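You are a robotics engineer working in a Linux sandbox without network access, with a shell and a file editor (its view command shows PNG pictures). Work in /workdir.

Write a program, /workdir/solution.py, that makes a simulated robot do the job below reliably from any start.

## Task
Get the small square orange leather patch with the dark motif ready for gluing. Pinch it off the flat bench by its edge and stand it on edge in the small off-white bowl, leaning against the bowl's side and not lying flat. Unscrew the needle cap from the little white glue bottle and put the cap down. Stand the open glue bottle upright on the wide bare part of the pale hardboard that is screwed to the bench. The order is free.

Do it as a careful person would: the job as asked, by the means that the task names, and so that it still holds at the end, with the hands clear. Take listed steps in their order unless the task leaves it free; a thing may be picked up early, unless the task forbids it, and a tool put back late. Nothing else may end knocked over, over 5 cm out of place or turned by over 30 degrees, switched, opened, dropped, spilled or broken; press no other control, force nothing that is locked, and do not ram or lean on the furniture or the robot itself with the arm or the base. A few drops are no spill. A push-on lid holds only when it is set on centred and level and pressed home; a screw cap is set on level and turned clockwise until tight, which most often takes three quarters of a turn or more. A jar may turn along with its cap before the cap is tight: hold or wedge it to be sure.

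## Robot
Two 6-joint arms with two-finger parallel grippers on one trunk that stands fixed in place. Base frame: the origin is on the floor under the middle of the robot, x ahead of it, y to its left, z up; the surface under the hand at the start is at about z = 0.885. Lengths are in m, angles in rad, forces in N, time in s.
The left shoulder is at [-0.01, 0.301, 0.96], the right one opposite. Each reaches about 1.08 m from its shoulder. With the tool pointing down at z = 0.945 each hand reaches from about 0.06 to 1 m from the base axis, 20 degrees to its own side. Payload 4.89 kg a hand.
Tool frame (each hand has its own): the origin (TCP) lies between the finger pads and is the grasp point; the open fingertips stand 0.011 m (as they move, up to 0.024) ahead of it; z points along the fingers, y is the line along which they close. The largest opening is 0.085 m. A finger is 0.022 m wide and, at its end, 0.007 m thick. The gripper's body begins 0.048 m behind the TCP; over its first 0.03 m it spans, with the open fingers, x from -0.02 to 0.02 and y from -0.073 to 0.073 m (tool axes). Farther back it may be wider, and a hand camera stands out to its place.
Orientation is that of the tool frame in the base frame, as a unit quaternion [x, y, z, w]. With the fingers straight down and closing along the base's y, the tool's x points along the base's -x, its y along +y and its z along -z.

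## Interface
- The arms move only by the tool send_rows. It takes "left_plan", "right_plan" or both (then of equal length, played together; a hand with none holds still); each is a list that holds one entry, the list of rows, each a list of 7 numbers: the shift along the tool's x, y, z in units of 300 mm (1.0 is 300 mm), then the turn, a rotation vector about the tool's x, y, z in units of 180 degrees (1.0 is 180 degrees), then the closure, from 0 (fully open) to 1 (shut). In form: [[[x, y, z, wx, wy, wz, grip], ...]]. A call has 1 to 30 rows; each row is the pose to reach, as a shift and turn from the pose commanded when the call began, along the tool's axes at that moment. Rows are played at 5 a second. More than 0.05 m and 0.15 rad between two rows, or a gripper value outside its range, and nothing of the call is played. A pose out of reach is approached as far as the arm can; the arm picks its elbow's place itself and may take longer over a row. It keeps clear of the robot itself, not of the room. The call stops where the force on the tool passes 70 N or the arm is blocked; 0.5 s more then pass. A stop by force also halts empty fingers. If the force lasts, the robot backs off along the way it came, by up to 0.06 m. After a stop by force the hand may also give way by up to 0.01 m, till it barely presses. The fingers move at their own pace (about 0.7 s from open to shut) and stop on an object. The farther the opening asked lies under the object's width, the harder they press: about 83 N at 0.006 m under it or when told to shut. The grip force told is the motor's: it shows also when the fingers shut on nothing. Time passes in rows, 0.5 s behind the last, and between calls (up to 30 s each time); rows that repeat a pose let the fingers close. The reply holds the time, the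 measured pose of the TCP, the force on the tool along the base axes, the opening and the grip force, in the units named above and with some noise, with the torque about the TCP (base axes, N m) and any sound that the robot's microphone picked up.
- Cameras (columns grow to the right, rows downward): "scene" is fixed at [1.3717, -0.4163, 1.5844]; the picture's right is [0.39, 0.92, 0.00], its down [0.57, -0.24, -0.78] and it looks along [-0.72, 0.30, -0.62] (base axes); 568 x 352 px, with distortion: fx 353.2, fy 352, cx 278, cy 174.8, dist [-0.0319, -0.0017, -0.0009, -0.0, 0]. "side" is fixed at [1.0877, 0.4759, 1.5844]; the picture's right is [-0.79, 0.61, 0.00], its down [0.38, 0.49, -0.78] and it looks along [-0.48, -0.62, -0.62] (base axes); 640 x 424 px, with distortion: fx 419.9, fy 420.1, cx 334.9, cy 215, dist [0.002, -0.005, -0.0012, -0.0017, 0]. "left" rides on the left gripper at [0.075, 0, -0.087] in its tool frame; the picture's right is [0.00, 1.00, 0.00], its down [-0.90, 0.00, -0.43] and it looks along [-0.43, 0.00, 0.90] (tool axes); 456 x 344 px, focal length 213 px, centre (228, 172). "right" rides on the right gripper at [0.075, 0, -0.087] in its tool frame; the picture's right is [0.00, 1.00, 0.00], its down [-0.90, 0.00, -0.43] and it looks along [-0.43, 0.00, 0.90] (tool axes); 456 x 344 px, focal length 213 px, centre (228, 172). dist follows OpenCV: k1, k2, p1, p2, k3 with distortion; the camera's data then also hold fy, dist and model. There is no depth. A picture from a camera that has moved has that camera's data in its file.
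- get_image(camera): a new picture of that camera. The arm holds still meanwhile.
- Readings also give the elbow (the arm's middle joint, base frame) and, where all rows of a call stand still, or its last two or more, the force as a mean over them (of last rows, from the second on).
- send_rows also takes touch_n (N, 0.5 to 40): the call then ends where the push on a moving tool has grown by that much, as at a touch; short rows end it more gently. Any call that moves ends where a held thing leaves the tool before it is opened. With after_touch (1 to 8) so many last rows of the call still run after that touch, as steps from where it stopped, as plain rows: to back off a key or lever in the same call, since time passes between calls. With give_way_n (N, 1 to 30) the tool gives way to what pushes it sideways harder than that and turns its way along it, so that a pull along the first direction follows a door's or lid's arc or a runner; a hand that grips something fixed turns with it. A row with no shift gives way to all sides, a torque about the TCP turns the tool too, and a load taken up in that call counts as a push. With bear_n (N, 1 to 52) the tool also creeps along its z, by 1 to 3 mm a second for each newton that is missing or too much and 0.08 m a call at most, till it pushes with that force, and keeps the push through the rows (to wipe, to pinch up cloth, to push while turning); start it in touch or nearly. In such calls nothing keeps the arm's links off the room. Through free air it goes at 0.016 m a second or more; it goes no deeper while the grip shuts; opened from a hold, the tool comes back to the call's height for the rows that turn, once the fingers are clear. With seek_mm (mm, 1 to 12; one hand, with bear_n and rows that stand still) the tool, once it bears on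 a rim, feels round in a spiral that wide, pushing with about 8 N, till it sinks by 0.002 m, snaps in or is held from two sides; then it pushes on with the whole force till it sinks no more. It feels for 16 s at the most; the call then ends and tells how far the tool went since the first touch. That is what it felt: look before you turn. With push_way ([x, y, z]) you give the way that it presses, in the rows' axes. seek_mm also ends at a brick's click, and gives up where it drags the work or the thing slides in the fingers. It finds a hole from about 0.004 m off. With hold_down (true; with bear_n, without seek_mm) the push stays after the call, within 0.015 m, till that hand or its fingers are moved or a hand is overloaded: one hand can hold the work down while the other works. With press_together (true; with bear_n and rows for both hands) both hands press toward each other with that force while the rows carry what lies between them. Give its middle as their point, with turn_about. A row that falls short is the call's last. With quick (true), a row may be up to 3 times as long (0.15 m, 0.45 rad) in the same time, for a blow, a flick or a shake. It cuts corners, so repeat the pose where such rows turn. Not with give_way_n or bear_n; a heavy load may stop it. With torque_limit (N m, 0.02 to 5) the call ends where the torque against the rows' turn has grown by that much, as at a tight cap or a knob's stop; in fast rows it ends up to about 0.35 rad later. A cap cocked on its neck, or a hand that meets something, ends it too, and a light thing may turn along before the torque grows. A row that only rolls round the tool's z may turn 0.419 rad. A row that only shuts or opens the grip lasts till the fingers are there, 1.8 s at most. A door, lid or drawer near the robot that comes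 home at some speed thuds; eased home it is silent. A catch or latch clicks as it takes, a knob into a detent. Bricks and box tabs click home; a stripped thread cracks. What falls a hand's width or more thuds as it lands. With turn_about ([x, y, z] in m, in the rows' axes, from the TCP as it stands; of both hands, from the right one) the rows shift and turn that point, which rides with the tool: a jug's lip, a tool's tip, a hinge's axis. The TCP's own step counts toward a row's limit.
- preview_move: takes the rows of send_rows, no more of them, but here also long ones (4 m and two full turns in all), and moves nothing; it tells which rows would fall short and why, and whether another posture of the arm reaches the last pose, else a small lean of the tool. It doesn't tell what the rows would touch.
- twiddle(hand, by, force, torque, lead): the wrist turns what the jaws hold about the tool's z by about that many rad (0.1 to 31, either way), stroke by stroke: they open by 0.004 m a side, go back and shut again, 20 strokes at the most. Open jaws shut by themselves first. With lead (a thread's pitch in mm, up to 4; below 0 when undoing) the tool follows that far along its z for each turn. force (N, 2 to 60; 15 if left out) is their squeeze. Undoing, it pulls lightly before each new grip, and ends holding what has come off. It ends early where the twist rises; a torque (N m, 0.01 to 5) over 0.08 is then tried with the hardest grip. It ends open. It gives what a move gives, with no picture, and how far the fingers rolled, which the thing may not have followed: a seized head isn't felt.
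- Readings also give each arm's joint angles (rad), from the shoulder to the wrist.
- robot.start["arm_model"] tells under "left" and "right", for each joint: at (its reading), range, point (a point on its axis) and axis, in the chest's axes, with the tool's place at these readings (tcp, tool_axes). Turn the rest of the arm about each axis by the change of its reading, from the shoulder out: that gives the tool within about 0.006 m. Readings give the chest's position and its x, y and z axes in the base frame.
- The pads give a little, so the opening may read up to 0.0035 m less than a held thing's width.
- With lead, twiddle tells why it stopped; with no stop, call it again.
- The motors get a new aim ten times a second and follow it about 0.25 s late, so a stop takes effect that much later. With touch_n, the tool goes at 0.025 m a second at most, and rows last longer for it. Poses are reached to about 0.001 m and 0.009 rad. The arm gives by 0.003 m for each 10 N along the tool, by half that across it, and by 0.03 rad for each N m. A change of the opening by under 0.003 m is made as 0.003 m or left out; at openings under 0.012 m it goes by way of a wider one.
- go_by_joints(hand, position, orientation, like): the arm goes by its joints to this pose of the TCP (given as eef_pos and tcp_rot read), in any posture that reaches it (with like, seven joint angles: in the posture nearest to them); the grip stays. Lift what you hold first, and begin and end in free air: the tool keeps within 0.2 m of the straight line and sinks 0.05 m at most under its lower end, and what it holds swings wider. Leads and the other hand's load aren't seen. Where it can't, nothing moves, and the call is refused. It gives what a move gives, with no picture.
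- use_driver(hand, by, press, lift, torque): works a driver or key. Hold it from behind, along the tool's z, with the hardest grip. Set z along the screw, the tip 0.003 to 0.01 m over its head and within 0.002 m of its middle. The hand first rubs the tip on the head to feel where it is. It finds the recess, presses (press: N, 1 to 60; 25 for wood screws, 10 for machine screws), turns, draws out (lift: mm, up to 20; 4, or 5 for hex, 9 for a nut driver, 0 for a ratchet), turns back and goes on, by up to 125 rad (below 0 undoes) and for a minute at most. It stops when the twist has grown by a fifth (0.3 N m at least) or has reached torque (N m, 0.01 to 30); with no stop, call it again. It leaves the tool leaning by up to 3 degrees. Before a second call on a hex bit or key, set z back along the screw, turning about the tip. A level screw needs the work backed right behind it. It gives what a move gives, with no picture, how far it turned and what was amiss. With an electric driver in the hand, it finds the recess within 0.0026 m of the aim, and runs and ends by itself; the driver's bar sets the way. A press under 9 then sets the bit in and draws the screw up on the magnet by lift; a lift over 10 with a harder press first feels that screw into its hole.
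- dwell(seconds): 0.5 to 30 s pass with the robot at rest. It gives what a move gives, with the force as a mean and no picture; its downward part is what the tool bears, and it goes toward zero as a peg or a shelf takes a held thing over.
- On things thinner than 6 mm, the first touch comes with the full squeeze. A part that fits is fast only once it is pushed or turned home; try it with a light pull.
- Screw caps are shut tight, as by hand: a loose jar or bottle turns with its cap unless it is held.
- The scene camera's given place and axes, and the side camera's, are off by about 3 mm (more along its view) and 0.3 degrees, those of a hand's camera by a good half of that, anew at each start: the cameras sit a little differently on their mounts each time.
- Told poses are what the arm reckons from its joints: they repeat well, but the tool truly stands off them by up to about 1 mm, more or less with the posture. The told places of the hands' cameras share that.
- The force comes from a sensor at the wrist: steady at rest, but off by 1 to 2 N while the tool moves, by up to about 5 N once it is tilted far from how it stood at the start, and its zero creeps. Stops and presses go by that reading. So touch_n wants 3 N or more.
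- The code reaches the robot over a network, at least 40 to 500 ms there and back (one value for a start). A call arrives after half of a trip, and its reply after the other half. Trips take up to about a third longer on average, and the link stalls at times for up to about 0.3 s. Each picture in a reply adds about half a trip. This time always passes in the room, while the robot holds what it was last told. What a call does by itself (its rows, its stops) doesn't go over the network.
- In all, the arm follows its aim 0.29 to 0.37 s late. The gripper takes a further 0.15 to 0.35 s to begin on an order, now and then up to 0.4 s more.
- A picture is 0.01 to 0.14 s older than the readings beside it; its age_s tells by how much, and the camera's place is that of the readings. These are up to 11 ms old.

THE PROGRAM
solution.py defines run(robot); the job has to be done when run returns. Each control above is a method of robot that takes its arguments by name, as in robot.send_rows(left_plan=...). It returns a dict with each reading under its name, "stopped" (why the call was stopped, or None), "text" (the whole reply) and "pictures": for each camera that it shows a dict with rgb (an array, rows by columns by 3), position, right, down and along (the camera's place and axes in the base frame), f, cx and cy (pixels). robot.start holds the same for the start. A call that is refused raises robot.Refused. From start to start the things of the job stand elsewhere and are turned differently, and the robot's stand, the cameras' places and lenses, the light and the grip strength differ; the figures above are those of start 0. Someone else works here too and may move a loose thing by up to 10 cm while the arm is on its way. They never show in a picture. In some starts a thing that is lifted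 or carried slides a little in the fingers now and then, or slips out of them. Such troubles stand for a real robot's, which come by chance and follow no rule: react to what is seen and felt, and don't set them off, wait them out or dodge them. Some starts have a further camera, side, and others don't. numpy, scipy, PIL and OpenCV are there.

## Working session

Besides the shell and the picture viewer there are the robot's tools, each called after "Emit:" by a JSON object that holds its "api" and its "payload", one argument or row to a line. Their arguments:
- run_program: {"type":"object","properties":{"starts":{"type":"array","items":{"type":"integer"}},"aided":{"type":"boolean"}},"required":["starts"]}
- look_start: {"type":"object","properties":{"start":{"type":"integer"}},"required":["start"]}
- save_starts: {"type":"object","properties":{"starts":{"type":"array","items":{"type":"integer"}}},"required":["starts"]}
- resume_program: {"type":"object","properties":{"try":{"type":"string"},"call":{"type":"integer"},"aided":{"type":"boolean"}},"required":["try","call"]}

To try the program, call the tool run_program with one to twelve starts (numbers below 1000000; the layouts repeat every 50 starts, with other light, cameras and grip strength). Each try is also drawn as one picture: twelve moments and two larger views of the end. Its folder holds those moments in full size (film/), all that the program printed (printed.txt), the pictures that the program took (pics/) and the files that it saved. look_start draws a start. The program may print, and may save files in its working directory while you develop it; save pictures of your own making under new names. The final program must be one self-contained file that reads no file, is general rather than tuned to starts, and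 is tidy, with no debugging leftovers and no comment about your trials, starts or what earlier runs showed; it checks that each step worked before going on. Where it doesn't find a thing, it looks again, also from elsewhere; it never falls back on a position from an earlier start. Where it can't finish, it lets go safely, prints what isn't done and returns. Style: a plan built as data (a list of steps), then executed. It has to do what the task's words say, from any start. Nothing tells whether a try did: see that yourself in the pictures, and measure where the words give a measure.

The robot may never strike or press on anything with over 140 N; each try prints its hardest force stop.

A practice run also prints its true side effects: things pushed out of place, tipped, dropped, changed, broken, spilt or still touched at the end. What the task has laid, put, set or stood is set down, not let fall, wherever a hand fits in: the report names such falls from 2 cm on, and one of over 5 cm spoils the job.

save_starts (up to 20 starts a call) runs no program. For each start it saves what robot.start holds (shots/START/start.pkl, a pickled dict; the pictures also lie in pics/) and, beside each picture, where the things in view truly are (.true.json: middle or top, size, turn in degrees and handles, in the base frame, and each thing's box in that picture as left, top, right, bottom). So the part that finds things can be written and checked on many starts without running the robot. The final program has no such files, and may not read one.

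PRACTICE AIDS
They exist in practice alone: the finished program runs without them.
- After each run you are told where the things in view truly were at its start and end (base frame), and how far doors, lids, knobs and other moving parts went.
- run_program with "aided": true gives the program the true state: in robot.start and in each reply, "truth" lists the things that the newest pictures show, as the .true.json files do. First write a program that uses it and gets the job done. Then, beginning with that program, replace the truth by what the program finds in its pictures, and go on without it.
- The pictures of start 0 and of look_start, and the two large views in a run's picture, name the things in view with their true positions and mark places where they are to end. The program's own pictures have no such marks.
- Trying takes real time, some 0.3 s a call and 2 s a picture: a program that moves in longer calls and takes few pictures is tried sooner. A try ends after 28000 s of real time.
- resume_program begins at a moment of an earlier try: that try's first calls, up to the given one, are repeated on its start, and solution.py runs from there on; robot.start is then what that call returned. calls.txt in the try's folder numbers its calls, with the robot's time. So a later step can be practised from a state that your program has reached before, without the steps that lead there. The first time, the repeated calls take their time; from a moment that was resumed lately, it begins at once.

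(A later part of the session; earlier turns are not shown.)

```bash
cd /workdir && ls && cat mk.sh && wc -l p1_core.py p2_vision.py p3_job.py dev_log.py && cat p1_core.py
```

```text
dev_job0.py
dev_log.py
ds.py
e1.py
e10.py
e11.py
e12.py
e2.py
e3.py
e4.py
e5.py
e6.py
e7.py
e8.py
e9.py
ev.py
geo.py
lib.py
m.py
meas.py
mk.sh
mont.py
mt.py
off.py
p1_core.py
p2_vision.py
p3_job.py
pics
rep.py
runs
shots
solution.py
start0
t.py
tab.py
v
#!/bin/bash
# ./mk.sh [extra files]  -> solution.py
cd /workdir; python3 - "$@" <<'P'
import sys
open('solution.py','w').write('\n\n\n'.join(open(f).read().strip('\n') for f in ['p1_core.py','p2_vision.py','p3_job.py']+sys.argv[1:])+'\n')
P
python3 -c "import solution"
  285 p1_core.py
  374 p2_vision.py
  517 p3_job.py
   39 dev_log.py
 1215 total
"""Gets the leather patch and the glue bottle ready for gluing.

The left hand stands the bottle on the hardboard and holds it there while the
right hand unscrews the cap and sets it down. Then one hand pinches the patch
by its edges and leans it against the side of the bowl. Everything is found
with the hand cameras. Lengths are in m and angles in degrees.
"""
from collections import namedtuple

import cv2
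import numpy as np
from scipy import ndimage, optimize
from scipy.spatial.transform import Rotation

UP = np.array([0.0, 0.0, 1.0])

# The surfaces and the things on them.
BENCH_Z, BOARD_Z, MAT_Z = 0.885, 0.888, 0.890
PATCH_LENGTH, PATCH_WIDTH = 0.0485, 0.0415
BOWL_RADIUS, BOWL_RIM_Z, BOWL_FLOOR_Z = 0.038, BENCH_Z + 0.035, BENCH_Z + 0.005
RIM_RADIUS = 0.0367
RIM_CONTACT = 0.0253  # from the bowl's middle to a patch whose sides rest on the rim
BOTTLE_WIDTH, CAP_WIDTH, CAP_FOOT = 0.030, 0.0185, 0.058

# The hand, in its own frame.
FULL_OPENING = 0.085
PAD_CORNER = np.array([-0.011, 0.0, 0.0215])
CAMERA_PLACE = np.array([0.075, 0.0, -0.087])
CAMERA_PITCH = 25.4
HAND_BALLS = np.array([  # x, y, z, radius
    [0.0, 0.0, -0.075, 0.030], [0.0, 0.0, -0.125, 0.040], [0.0, 0.0, -0.180, 0.040],
    [0.0, 0.050, -0.065, 0.022], [0.0, -0.050, -0.065, 0.022],
    [0.0, 0.040, -0.030, 0.020], [0.0, -0.040, -0.030, 0.020],
    [0.0, 0.030, -0.005, 0.014], [0.0, -0.030, -0.005, 0.014],
    [0.004, 0.028, 0.013, 0.010], [0.004, -0.028, 0.013, 0.010],
    [0.081, 0.0, -0.099, 0.022], [-0.044, 0.0, -0.103, 0.026]])
LINK_RADIUS = 0.055
TRAVEL_Z, CARRY_Z = 1.04, 0.982


class Trouble(Exception):
    """A step did not work out."""


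# ---------------------------------------------------------------- geometry

def vec(x, y, z=0.0):
    return np.array([x, y, z], float)


def flat(heading):
    """Level unit vector with this heading."""
    return vec(np.cos(np.radians(heading)), np.sin(np.radians(heading)))


def heading_of(v):
    return np.degrees(np.arctan2(v[1], v[0]))


def at_height(p, z):
    return vec(p[0], p[1], z)


def apart(a, b):
    """Level distance between two points."""
    return np.hypot(a[0] - b[0], a[1] - b[1])


def spin(rotvec):
    return cv2.Rodrigues(np.asarray(rotvec, float))[0]


def turn_between(a, b):
    """Rotation vector, in the axes a, that leads to the axes b."""
    return Rotation.from_matrix(a.T @ b).as_rotvec()


def tool_axes(heading, tilt=0.0):
    """Fingers down, then leant towards the heading; the camera is behind."""
    return (spin(UP * np.radians(heading)) @ spin([0.0, -np.radians(tilt), 0.0])
            @ np.diag([-1.0, 1.0, -1.0]))


def viewpoint(point, heading, tilt, distance, above=10.0):
    """Tool pose whose camera sees the point so many degrees above its middle."""
    axes = tool_axes(heading, tilt)
    ray = tool_axes(heading, tilt + CAMERA_PITCH - above)[:, 2]
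    return point - distance * ray - axes @ CAMERA_PLACE, axes


# ---------------------------------------------------------------- the arms

# What a hand holds: its width, and the pose to take it back to if it can't be set down anywhere.
Load = namedtuple("Load", "width home")


class Arm:
    """One arm: its kinematics, its moves and its camera."""

    JOINTS = [0, 1, 3, 4, 5, 6]

    def __init__(self, robot, side, readings):
        self.robot, self.side, self.readings = robot, side, readings
        model = robot.start["arm_model"][side]
        chest = np.array(readings["chest position"])
        self.rest = np.array(model["at"])
        self.limits = np.array(model["range"])[self.JOINTS]
        self.points = np.array(model["point"]) + chest
        self.pivots = np.array(model["axis"])
        self.rest_tcp = np.array(model["tcp"]) + chest
        self.rest_axes = Rotation.from_matrix(np.array(model["tool_axes"]).T).as_matrix()
        self.base = self.points[0]
        self.mount = np.zeros(3)
        self.closure = 0.0
        self.aim = self.pose
        self.load = None

    def read(self, name):
        return np.array(self.readings[f"{self.side}_{name}"])

    @property
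    def pose(self):
        return self.read("eef_pos"), Rotation.from_quat(self.read("tcp_rot")).as_matrix()

    def bearing(self, point):
        return heading_of(point - self.base)

    def holds(self):
        """Whether the jaws still bear on something as wide as what they took."""
        opening, asked = self.read("gripper_width"), (1 - self.closure) * FULL_OPENING
        bearing = self.read("gripper_force") > 2.5 or opening > asked + 0.001
        return bool(self.load and bearing and abs(opening - self.load.width) < 0.004)

    def forward(self, angles):
        """Tool pose, and a point and the direction of each joint's axis."""
        turn, shift, points, pivots = np.eye(3), np.zeros(3), [], []
        for j in self.JOINTS:
            points.append(turn @ self.points[j] + shift)
            pivots.append(turn @ self.pivots[j])
            step = spin(self.pivots[j] * (angles[j] - self.rest[j]))
            shift = shift + turn @ (self.points[j] - step @ self.points[j])
            turn = turn @ step
        return turn @ self.rest_tcp + shift, turn @ self.rest_axes, np.array(points), np.array(pivots)

    def solve(self, place, axes):
        """Joint angles for a pose in the usual posture, or None if out of reach."""
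        angles = self.rest.copy()
        angles[0] += self.pivots[0, 2] * np.radians(self.bearing(place) - self.bearing(self.rest_tcp))
        for _ in range(50):
            tcp, now, points, pivots = self.forward(angles)
            off = np.r_[place - tcp, 0.3 * now @ turn_between(now, axes)]
            if np.linalg.norm(off) < 2e-4:
                break
            jac = np.vstack([np.cross(pivots, tcp - points).T, 0.3 * pivots.T])
            step = np.linalg.solve(jac.T @ jac + 1e-4 * np.eye(6), jac.T @ off)
            angles[self.JOINTS] += step / max(1.0, 2.5 * np.abs(step).max())
            angles[3] = max(angles[3], 0.1)
            angles[5] = np.clip(angles[5], 0.2, np.pi - 0.2)
        else:
            return None
        angles[6] = (angles[6] + np.pi) % (2 * np.pi) - np.pi
        used = angles[self.JOINTS]
        inside = np.all(used > self.limits[:, 0] + 0.06) and np.all(used < self.limits[:, 1] - 0.06)
        return angles if inside and 0.3 < angles[3] < 2.6 else None

    def room(self, place, axes, obstacles=()):
        """Least gap that a pose leaves to the bench, the trunk and upright
        cylinders (middle, radius, top); negative if the pose is out of reach."""
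        angles = self.solve(place, axes)
        if angles is None:
            return -1.0
        joints = self.forward(angles)[2]
        links = np.vstack([np.linspace(joints[k], joints[k + 1], 4) for k in (2, 3, 4)])
        balls = np.vstack([place + HAND_BALLS[:, :3] @ axes.T, links])
        radii = np.r_[HAND_BALLS[:, 3], np.full(len(links), LINK_RADIUS)]
        gaps = [links[:, 2].min() - LINK_RADIUS - MAT_Z]
        trunk = [(self.base, 0.11, 1.1), (self.base * vec(1, -1, 1), 0.22, 1.5), (vec(-0.1, 0), 0.04, 2.0)]
        for middle, radius, top in [*trunk, *obstacles]:
            beside = np.maximum(np.hypot(*(balls - middle)[:, :2].T) - radius, 0)
            gaps.append(np.min(np.hypot(beside, np.maximum(balls[:, 2] - top, 0)) - radii))
        return min(gaps)

    def send(self, rows, **options):
        try:
            reply = self.robot.send_rows(**{f"{self.side}_plan": [rows]}, **options)
        except self.robot.Refused as refusal:
            raise Trouble(f"a move was refused: {refusal}") from refusal
        self.readings.update(reply)
        return reply["stopped"]

    def move(self, place=None, axes=None, step=0.04, turn=0.12, hold=1, strained=False, **options):
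        """Straight move that eases in and out; returns why it was stopped, if it was.
        A strained arm gives way, so its rows start from the last aim, not the reading."""
        start, start_axes = self.aim if strained else self.pose
        place = start if place is None else place
        axes = start_axes if axes is None else axes
        swing = turn_between(start_axes, axes)
        count = int(max(np.linalg.norm(place - start) / step, np.linalg.norm(swing) / turn)) + 1
        pace = np.ones(count) if count < 3 else np.r_[0.3, 0.7, np.ones(count - 1), 0.6, 0.25]
        shares = np.r_[np.cumsum(pace) / pace.sum(), np.ones(hold)]
        poses = [(start + s * (place - start), start_axes @ spin(s * swing)) for s in shares]
        for first in range(0, len(poses), 24):
            part = poses[first:first + 24]
            rows = [np.r_[start_axes.T @ (p - start) / 0.3, turn_between(start_axes, a) / np.pi,
                          self.closure].tolist() for p, a in part]
            stopped = self.send(rows, **options)
            if stopped:
                self.aim = self.pose
                return stopped
            self.aim = start, start_axes = part[-1]
        return None

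    def go(self, place=None, axes=None, **options):
        """A move that has to arrive. A light grip can flutter and stop it: it then goes on, once."""
        stopped = self.move(place, axes, **options)
        if stopped and "touch_n" not in options and self.holds():
            stopped = self.move(place, axes, **options)
        if stopped or np.linalg.norm(self.pose[0] - self.aim[0]) > 0.012:
            raise Trouble(f"the {self.side} hand did not get where it should: {stopped}")

    def shift(self, by, **options):
        self.go(self.pose[0] + by, **options)

    def travel(self, place, axes, height=TRAVEL_Z):
        """Go to a pose by way of a safe height, rolling the way the wrist allows."""
        goal = self.solve(place, axes)
        if goal is None:
            raise Trouble(f"a pose is out of the {self.side} arm's reach")
        here = self.pose[0]
        if here[2] < height - 0.005:
            self.go(at_height(here, height))
        over = at_height(place, max(place[2], height))
        now = self.read("joint angles")
        if abs(goal[6] - now[6]) > 1.5:
            self.go((self.pose[0] + over) / 2, self.forward((goal + now) / 2)[1], hold=0)
        self.go(over, axes)
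        if over[2] > place[2]:
            self.go(place, axes)

    def touch_down(self, z, spare, force=3.0):
        """Lower until something bears the hand, expected with the TCP at height z."""
        here = self.pose[0]
        if here[2] > z + spare + 0.002:
            if self.move(at_height(here, z + spare), step=0.005, hold=0, touch_n=force + 3):
                return True
        return bool(self.move(at_height(here, z - spare), step=0.0012, hold=0, touch_n=force))

    def jaws(self, opening):
        self.closure = float(np.clip(1 - opening / FULL_OPENING, 0, 1))
        self.send([[0.0] * 6 + [self.closure]])

    def grasp(self, opening, load):
        """Close on a thing, let the jaws settle and tell whether they hold it."""
        self.jaws(opening)
        self.load = load
        self.send([[0.0] * 6 + [self.closure]] * 3)
        return self.holds()

    def release(self, opening):
        self.jaws(opening)
        self.load = None

    def look(self):
        picture = self.robot.get_image(camera=self.side)["pictures"][self.side]
        return View(picture, self.pose, self.read("gripper_width"), self.mount)

    def park(self):
        place = self.base + vec(0.34, 0.04 * np.sign(self.base[1]), 0.24)
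        if np.linalg.norm(self.pose[0] - place) > 0.02:
            self.travel(place, tool_axes(0))

    def let_go(self):
        """Set down what the hand holds, open it and draw it back."""
        if self.holds() and self.load.home:
            place, axes = self.load.home
            if apart(self.pose[0], place) > 0.01:
                self.travel(place + UP * 0.03, axes, CARRY_Z)
            self.go(at_height(place, min(self.pose[0][2], place[2] + 0.01)), axes, step=0.01)
        if self.holds():
            self.move(at_height(self.pose[0], BENCH_Z + 0.01), step=0.002, hold=0, touch_n=3)
        if self.load:
            self.release(self.load.width + 0.012)
        place, axes = self.pose
        if place[2] < TRAVEL_Z - 0.005:
            self.move(place - axes[:, 2] * 0.06, step=0.01)
```

```bash
cd /workdir && cat p2_vision.py
```

```text
# ---------------------------------------------------------------- pictures

def fingertip(opening):
    """How far the fingertips stand ahead of the TCP."""
    return 0.0232 - 0.0122 * (opening / FULL_OPENING) ** 3


def chain(points):
    """A line through the points, as short pieces with two ends each."""
    return np.stack([points[..., :-1, :], points[..., 1:, :]], -2)


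def stretch(a, b, count=10, margin=0.1):
    """The pieces of a straight edge, without its rounded ends."""
    return chain(a + np.linspace(margin, 1 - margin, count + 1)[:, None] * (b - a))


def circle(middle, radius, count=48):
    angles = np.linspace(0, 2 * np.pi, count + 1)
    return chain(middle + radius * np.c_[np.cos(angles), np.sin(angles), 0 * angles])


class View:
    """A hand camera's picture. Its colours are kept as logarithms, whose
    differences hardly change with the light, and the own fingers are blanked."""

    def __init__(self, picture, pose, opening, mount):
        self.pose, self.opening = pose, opening
        self.eye = np.array(picture["position"]) + pose[1] @ mount
        self.axes = np.array([picture["right"], picture["down"], picture["along"]])
        self.focus, self.centre = picture["f"], np.array([picture["cx"], picture["cy"]]) - 0.5
        rgb = cv2.GaussianBlur(picture["rgb"].astype(np.float32), (0, 0), 0.7)
        self.grey = np.sqrt(rgb.mean(2) / np.percentile(rgb.mean(2), 70))
        rgb[self.hand_mask(rgb.shape[:2])] = np.nan
        self.rgb, self.colour = rgb, np.log(rgb + 8)
        red, green, self.blue = np.ascontiguousarray(self.colour.transpose(2, 0, 1))
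        self.warm = red - self.blue
        self.leather = red - green + 0.4 * self.warm

    def hand_mask(self, shape):
        place, axes = self.pose
        inner, tip = self.opening / 2, fingertip(self.opening)
        parts = [[(0.011, inner, inner + 0.007, tip), (0.011, inner, inner + 0.008, tip - 0.038)],
                 [(0.007, inner, inner + 0.016, tip - 0.007), (0.008, inner, inner + 0.018, tip - 0.038)],
                 [(0.014, inner + 0.003, inner + 0.020, tip - 0.036), (0.020, 0.012, 0.085, -0.062)],
                 [(0.020, 0.0, 0.040, -0.052), (0.036, 0.0, 0.040, -0.066)]]
        mask = np.zeros(shape, np.uint8)
        for part in parts:
            for side in (1, -1):
                corners = [(x, side * y, z) for half, near, far, z in part
                           for x in (half, -half) for y in (near, far)]
                pixels = self.project(place + np.array(corners) @ axes.T)
                cv2.fillConvexPoly(mask, cv2.convexHull(np.round(pixels).astype(np.int32)), 1)
        return cv2.dilate(mask, np.ones((3, 3))) > 0

    def project(self, points):
        seen = (points - self.eye) @ self.axes.T
        return self.centre + self.focus * seen[..., :2] / np.maximum(seen[..., 2:], 1e-3)

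    def trace(self, outline):
        """Middle and outward normal, in pixels, of each piece of an outline
        that runs anticlockwise as the camera sees it."""
        ends = self.project(outline)
        way = ends[..., 1, :] - ends[..., 0, :]
        return ends.mean(-2), way[..., ::-1] * (-1, 1) / (np.linalg.norm(way, axis=-1)[..., None] + 1e-9)

    @staticmethod
    def sample(image, pixels):
        """The image at these pixels; nan where nothing is seen."""
        count = pixels.size // 2
        spots = np.resize(pixels.astype(np.float32), (count // 1024 + 1, 1024, 2))
        values = cv2.remap(image, spots, None, cv2.INTER_LINEAR, borderValue=(np.nan,) * 3)
        return values.reshape(-1, *image.shape[2:])[:count].reshape(pixels.shape[:-1] + image.shape[2:])

    def step(self, image, pixels, outward):
        """The image just inside an outline, less the image just outside it."""
        return self.sample(image, pixels - outward) - self.sample(image, pixels + outward)


# Each of these tells how clearly an edge of its kind runs through the pixels; 1 is clear.

def finger_edge(view, pixels, outward):
    return -view.step(view.grey, pixels, outward) / 0.12


def mat_edge(view, pixels, outward):
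    return -view.step(view.warm, pixels, outward) / 0.15


def patch_edge(view, pixels, outward):
    clarity = view.step(view.leather, pixels, outward) / 0.14
    return np.where(clarity > 1, 1 + np.linalg.norm(view.step(view.rgb, pixels, outward), axis=-1) / 5, clarity)


def rim_edge(view, pixels, outward):
    sides = view.sample(view.blue, pixels - 2 * outward) + view.sample(view.blue, pixels + 2 * outward)
    return (view.sample(view.blue, pixels) - sides / 2) / 0.08


def bottle_edge(view, pixels, outward):
    def change(way):
        red, green, blue = np.moveaxis(view.step(view.colour, pixels, way), -1, 0)
        return np.sqrt(green ** 2 + 6 * (red - green) ** 2 + 6 * (blue - green) ** 2)

    return (change(outward) - change(outward[..., ::-1] * (1, -1))) / 0.14


def merit(views, outlines, edge, gap=1.5):
    """How well each of many outlines lies on edges; unseen pieces count as none."""
    total = 0.0
    for view in views:
        pixels, outward = view.trace(outlines(view))
        total += np.nan_to_num(np.clip(edge(view, pixels, gap * outward), -0.5, 1)).mean(-1)
    return total / len(views)


def snap(views, outline, guess, scale, edge, reach=4.0):
    """Fit the values of outline(values, view) to the edges near it. They may stray
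    from the guess by about the scale. Also tells the share of the outline found."""
    guess, values = np.array(guess, float), np.array(guess, float)
    for span in (reach, reach * 0.7, 2.0, 1.5):
        offsets, marks = np.arange(-span, span + 0.01, 0.2), []
        for view in views:
            pixels, outward = view.trace(outline(values, view))
            clarity = edge(view, pixels[:, None] + offsets[:, None] * outward[:, None], outward[:, None])
            seen = np.isfinite(clarity[:, np.abs(offsets) < 1]).all(1)
            clarity = np.nan_to_num(clarity) * (1 - 0.3 * (offsets / span) ** 2)
            weight = np.clip(clarity.max(1), 0, 1) * seen
            marks.append((pixels + offsets[clarity.argmax(1), None] * outward, outward, weight))
        weight = np.concatenate([mark[2] for mark in marks])

        def misses(trial):
            return np.concatenate([((view.project(outline(trial, view)).mean(-2) - mark[0]) * mark[1]).sum(1)
                                   for view, mark in zip(views, marks)])

        def cost(stray):
            off = weight * misses(guess + scale * stray) / (0.25 * span)
            return np.r_[0.25 * span * np.sign(off) * np.sqrt(np.log1p(off ** 2)), stray]

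        values = guess + scale * optimize.least_squares(cost, (values - guess) / scale, max_nfev=12).x
    return values, np.mean((np.abs(misses(values)) < 1.0) & (weight > 0.5))


def grid(middle, half_x, half_y, pitch):
    xs, ys = (np.arange(-half, half + pitch / 2, pitch) for half in (half_x, half_y))
    return middle + np.stack(np.meshgrid(xs, ys, [0.0], indexing="ij"), -1)[:, :, 0]


def peaks(score, count, size=9):
    """Indices of the highest local maxima of a map."""
    tops = np.argwhere(score == ndimage.maximum_filter(score, size))
    return [tuple(top) for top in tops[np.argsort(-score[tuple(tops.T)])[:count]]]


def measure_mount(view):
    """How far the camera sits from its told place, by where it sees the fingers; or None.
    A fourth value takes up the blur, which makes the fingers look stouter or slimmer."""
    place, axes = view.pose
    inner, tip = view.opening / 2, fingertip(view.opening)

    def outline(values, _):
        pieces = []
        for side in (1, -1):
            near, far = side * (inner - values[3]), side * (inner + 0.007 + values[3])
            half, end = 0.011 + values[3], tip + values[3]
            corners = np.array([(half, far, end - 0.006), (half, far, end), (half, near, end),
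                                (-half, near, end), (-half, near, end - 0.03)])[::side]
            pieces += [stretch(a, b, 6, 0.2) for a, b in zip(corners, corners[1:])]
        return place + (np.concatenate(pieces) - values[:3]) @ axes.T

    trials = grid(vec(0, 0), 0.006, 0.006, 0.001).reshape(-1, 3)
    score = merit([view], lambda v: outline(np.zeros(4), v) - (trials @ axes.T)[:, None, None], finger_edge)
    values, share = snap([view], outline, [*trials[score.argmax()], 0], np.r_[[0.003] * 3, 0.0003], finger_edge)
    return values[:3] if share > 0.85 else None


# ---------------------------------------------------------------- finding things

def find_mat_corner(view):
    """The near right corner of the grey cutting mat, or None."""
    places = grid(vec(0.55, -0.28, MAT_Z), 0.30, 0.30, 0.004)
    warm = view.sample(view.warm, view.project(places))
    score = 0.0
    for axis in (0, 1):
        drop = np.nan_to_num(np.clip((np.roll(warm, 2, axis) - np.roll(warm, -2, axis)) / 0.2, 0, 1))
        drop = ndimage.uniform_filter1d(drop, 25, 1 - axis, mode="constant")
        score = score + np.roll(drop, -13, 1 - axis) - 0.5 * np.roll(drop, 13, 1 - axis)

    def outline(values, _):
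        corner = vec(*values, MAT_Z)
        return np.concatenate([stretch(corner + vec(0, 0.15), corner, 20),
                               stretch(corner, corner + vec(0.1, 0), 20)])

    best = peaks(score, 1)[0]
    (x, y), share = snap([view], outline, places[best][:2], np.array([0.01, 0.01]), mat_edge)
    return vec(x, y, MAT_Z) if score[best] > 1.55 and share > 0.8 else None


def is_bare(view, middle, radius):
    """Whether only plain, pale board is seen around a place."""
    places = grid(middle, radius, radius, 0.003)
    pixels = view.project(places[np.linalg.norm(places - middle, axis=-1) < radius])
    tint = view.sample(view.leather, pixels)
    odd = sum(np.abs(view.step(view.blue, pixels, np.array(way))) for way in ((1.5, 0), (0, 1.5))) > 0.2
    return np.mean(odd | ~(np.abs(tint - np.nanmedian(tint)) < 0.15)) < 0.04


# Height and radius along the parts of the bottle.
BODY = np.array([(0.003, 0.015), (0.049, 0.015), (0.053, 0.0135), (0.056, 0.0105)])
CAPPED = (BODY, np.array([(0.059, 0.0093), (0.068, 0.0093)]), np.array([(0.070, 0.0062), (0.080, 0.002)]))
UNCAPPED = (BODY, np.array([(0.059, 0.007), (0.066, 0.007)]))


def bottle_outline(foot, view, parts):
    """Outline of an upright bottle, or of one at each of many feet, as this view sees it."""
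    sight = view.eye - foot
    rise, distance = sight[..., 2:], np.linalg.norm(sight[..., :2], axis=-1, keepdims=True)
    facing = np.arctan2(sight[..., 1:2], sight[..., :1])

    def line(height, radius, angle):
        offsets = np.broadcast_arrays(radius * np.cos(facing + angle), radius * np.sin(facing + angle), height)
        return chain(foot[..., None, :] + np.stack(offsets, -1))

    pieces = [line(0.0015, 0.0138, np.linspace(-1.0, 1.0, 7))]
    for part in parts:
        height = np.linspace(part[0, 0], part[-1, 0], int(np.ptp(part[:, 0]) / 0.003) + 2)
        radius = np.interp(height, *part.T)
        grazing = np.arccos(np.clip((radius + np.gradient(radius, height) * (rise - height)) / distance, -0.95, 0.95))
        pieces += [line(height, radius, grazing), line(height, radius, -grazing)[..., ::-1, :]]
    return np.concatenate(pieces, -3)


def plain_white(view, feet):
    """How white and free of any pattern the body of a bottle at each foot would be."""
    across = np.cross(UP, view.eye - feet)
    across *= 0.007 / np.linalg.norm(across, axis=-1, keepdims=True)
    body = np.arange(0.008, 0.053, 0.004)[:, None] * UP
    colour = np.array([view.sample(view.colour, view.project((feet + side * across)[:, None] + body))
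                       for side in (-1, 0, 1)])
    shoulder = colour[:, :, -3:]
    white = 0.6 + shoulder.mean(-1) - np.nanmedian(view.colour[::8, ::8]) - 3 * np.ptp(shoulder, axis=-1)
    pattern = np.abs(np.diff(colour, 2, axis=2)).mean(-1) / 0.12
    return (np.nan_to_num(np.clip(white, -0.5, 1)).mean((0, 2))
            - np.nan_to_num(np.minimum(pattern, 1.5), nan=0.5).mean((0, 2)))


def find_bottle(views, around, half, parts):
    """The foot of the upright bottle within a square around a place, or None."""
    places = grid(around, half, half, min(np.linalg.norm(around - view.eye) for view in views) / 100)
    places = places.reshape(-1, 3)
    white = np.min([plain_white(view, places) for view in views], 0)
    likely = np.argsort(-white)[:3000]
    score = merit(views, lambda view: bottle_outline(places[likely], view, parts), bottle_edge) + 0.4 * white[likely]
    (x, y), share = snap(views, lambda v, view: bottle_outline(vec(*v, around[2]), view, parts),
                         places[likely[score.argmax()], :2], np.array([0.01, 0.01]), bottle_edge, 3.0)
    return vec(x, y, around[2]) if score.max() + share > 1.05 else None


def mouth_is_open(view, foot):
    """Whether the dark inside of the bottle shows from above."""
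    mouth = view.sample(view.blue, view.project(grid(foot + UP * 0.066, 0.005, 0.005, 0.001)))
    shoulder = view.sample(view.blue, view.trace(circle(foot + UP * 0.052, 0.012))[0])
    return np.nanmedian(shoulder) - np.nanpercentile(mouth, 15) > 0.7


def find_bowl(view, around, half):
    """The middle of the bowl's rim, a bright ring with grey inside it; or None."""
    around, ring = at_height(around, BOWL_RIM_Z), circle(vec(0, 0), RIM_RADIUS, 32)
    places = grid(around, half, half, np.linalg.norm(around - view.eye) / 150)

    def score_of(middles):
        pixels, outward = view.trace(middles[:, None, None] + ring)
        bright = np.clip(rim_edge(view, pixels, outward), -0.5, 1)
        greyer = np.clip(-view.step(view.warm, pixels, 4 * outward) / 0.12, -0.5, 1)
        return np.nan_to_num(bright + greyer).sum(-1) / np.maximum(np.isfinite(bright + greyer).sum(-1), 22)

    score = np.array([score_of(row) for row in places])
    for peak in peaks(score, 3):
        (x, y, radius), share = snap([view], lambda v, _: circle(vec(v[0], v[1], BOWL_RIM_Z), v[2]),
                                     [*places[peak][:2], RIM_RADIUS], np.array([0.005, 0.005, 0.001]), rim_edge, 3.0)
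        if score[peak] > 1.0 and share > 0.45 and score[peak] + share > 1.85 and abs(radius - RIM_RADIUS) < 0.002:
            return vec(x, y, BOWL_RIM_Z)
    return None


# The columns of axes run along the patch, across it and out of its upper face.
# Its front and back edge are not quite square to its sides: skews are their slopes.
Patch = namedtuple("Patch", "middle axes skews")


def patch_axes(heading, slope=0.0):
    """Axes of a patch whose front points to the heading and dips by the slope."""
    return spin(UP * np.radians(heading)) @ spin([0.0, np.radians(slope), 0.0])


def patch_outline(middle, axes, skews=(0.0, 0.0), length=PATCH_LENGTH, width=PATCH_WIDTH):
    front, back = np.multiply(skews, width)
    corners = np.array([(length - front, -width), (length + front, width),
                        (back - length, width), (-back - length, -width)]) / 2 @ axes[:, :2].T
    return middle + np.concatenate([stretch(corners[k - 1], corners[k]) for k in range(4)])


def find_flat_patch(view, around, half, allowed):
    """The patch, lying either face up within a square around a place; or None."""
    z = around[2] + 0.0015
    places = grid(at_height(around, z), half + 0.04, half + 0.04, 0.004)
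    tint = view.sample(view.leather, view.project(places))
    seen = np.isfinite(tint)
    near, far = (ndimage.uniform_filter(np.nan_to_num(tint), size)
                 / (ndimage.uniform_filter(seen * 1.0, size) + 1e-6) for size in (9, 19))
    score, places = np.where(seen & allowed(places), near - far, -1)[10:-10, 10:-10], places[10:-10, 10:-10]
    headings, nudges = np.arange(0, 180, 6.0), grid(vec(0, 0), 0.006, 0.006, 0.002).reshape(-1, 3)
    shapes = np.array([patch_outline(vec(0, 0), patch_axes(heading)) for heading in headings])
    for peak in peaks(score, 8):
        if score[peak] < 0.03:
            break
        middles = places[peak] + nudges
        fits = merit([view], lambda _: middles[:, None, None, None] + shapes, patch_edge, 2.0)
        nudge, turn = np.unravel_index(fits.argmax(), fits.shape)
        (x, y, heading, *skews, length, width), share = snap(
            [view], lambda v, _: patch_outline(vec(v[0], v[1], z), patch_axes(v[2]), v[3:5], *v[5:]),
            [*middles[nudge, :2], headings[turn], 0, 0, PATCH_LENGTH, PATCH_WIDTH],
            np.array([0.005, 0.005, 10, 0.06, 0.06, 0.005, 0.005]), patch_edge, 5.0)
        if width > length:
            heading, skews, length, width = heading + 90, (0, 0), width, length
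        if share > 0.8 and abs(length - PATCH_LENGTH) < 0.004 and abs(width - PATCH_WIDTH) < 0.0035:
            return Patch(vec(x, y, around[2] + 0.001), patch_axes(heading), tuple(skews))
    return None


def find_held_patch(view, held):
    """Where the patch now sits in the tool's frame, given how it was taken; or None.
    It can slide between the pads and swing about the line from one pad to the other."""
    place, axes = view.pose

    def shifted(values):
        swing = spin([0.0, np.radians(values[3]), 0.0])
        middle = PAD_CORNER + swing @ (held.middle + held.axes @ values[:3] - PAD_CORNER)
        return Patch(middle, swing @ held.axes @ spin(UP * np.radians(values[4])), held.skews)

    def outline(values, _):
        patch = shifted(values)
        face = patch_outline(patch.middle + patch.axes[:, 2] * 0.001, patch.axes, patch.skews, PATCH_LENGTH - 0.0007)
        return place + face @ axes.T

    trials = [(slide, side, 0, swing, 0) for slide in np.arange(-0.009, 0.01, 0.003)
              for side in (-0.002, 0, 0.002) for swing in range(-24, 25, 6)]
    fits = merit([view], lambda _: np.array([outline(trial, _) for trial in trials]), patch_edge, 2.0)
    values, share = snap([view], outline, trials[np.argmax(fits - 0.001 * np.abs(trials)[:, 3])],
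                         np.array([0.004, 0.002, 0.0003, 6, 3]), patch_edge, 5.0)
    return shifted(values) if share > 0.56 else None


def leather_in_bowl(view, bowl):
    """Whether something of the patch's colour shows inside the bowl's rim."""
    places = grid(bowl, 0.033, 0.033, 0.0015)
    tint = view.sample(view.leather, view.project(places[np.linalg.norm(places - bowl, axis=-1) < 0.033]))
    return np.mean(tint > np.nanpercentile(tint, 20) + 0.3) > 0.04


def find_leaning_patch(view, bowl):
    """Heading and slope of the patch if it stands on its edge against the bowl's side, or None."""
    def outline(values, _):
        heading, slope, back, side, roll, *skews = values
        axes = patch_axes(heading, slope)
        foot = at_height(bowl, BOWL_FLOOR_Z + 0.0005) - flat(heading) * back + axes[:, 1] * side
        return patch_outline(foot - axes[:, 0] * PATCH_LENGTH / 2, axes @ spin(UP * np.radians(roll)), skews)

    trials = [(heading, slope, RIM_CONTACT - (BOWL_RIM_Z - BOWL_FLOOR_Z) / np.tan(np.radians(slope)), 0, 0, 0, 0)
              for heading in range(0, 360, 8) for slope in range(40, 81, 4)]
    fits = merit([view], lambda _: np.array([outline(trial, _) for trial in trials]), patch_edge, 2.5)
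    values, share = snap([view], outline, trials[fits.argmax()],
                         np.array([8, 6, 0.003, 0.002, 3, 0.05, 0.05]), patch_edge, 5.0)
    return values[:2] if share > 0.6 else None
```

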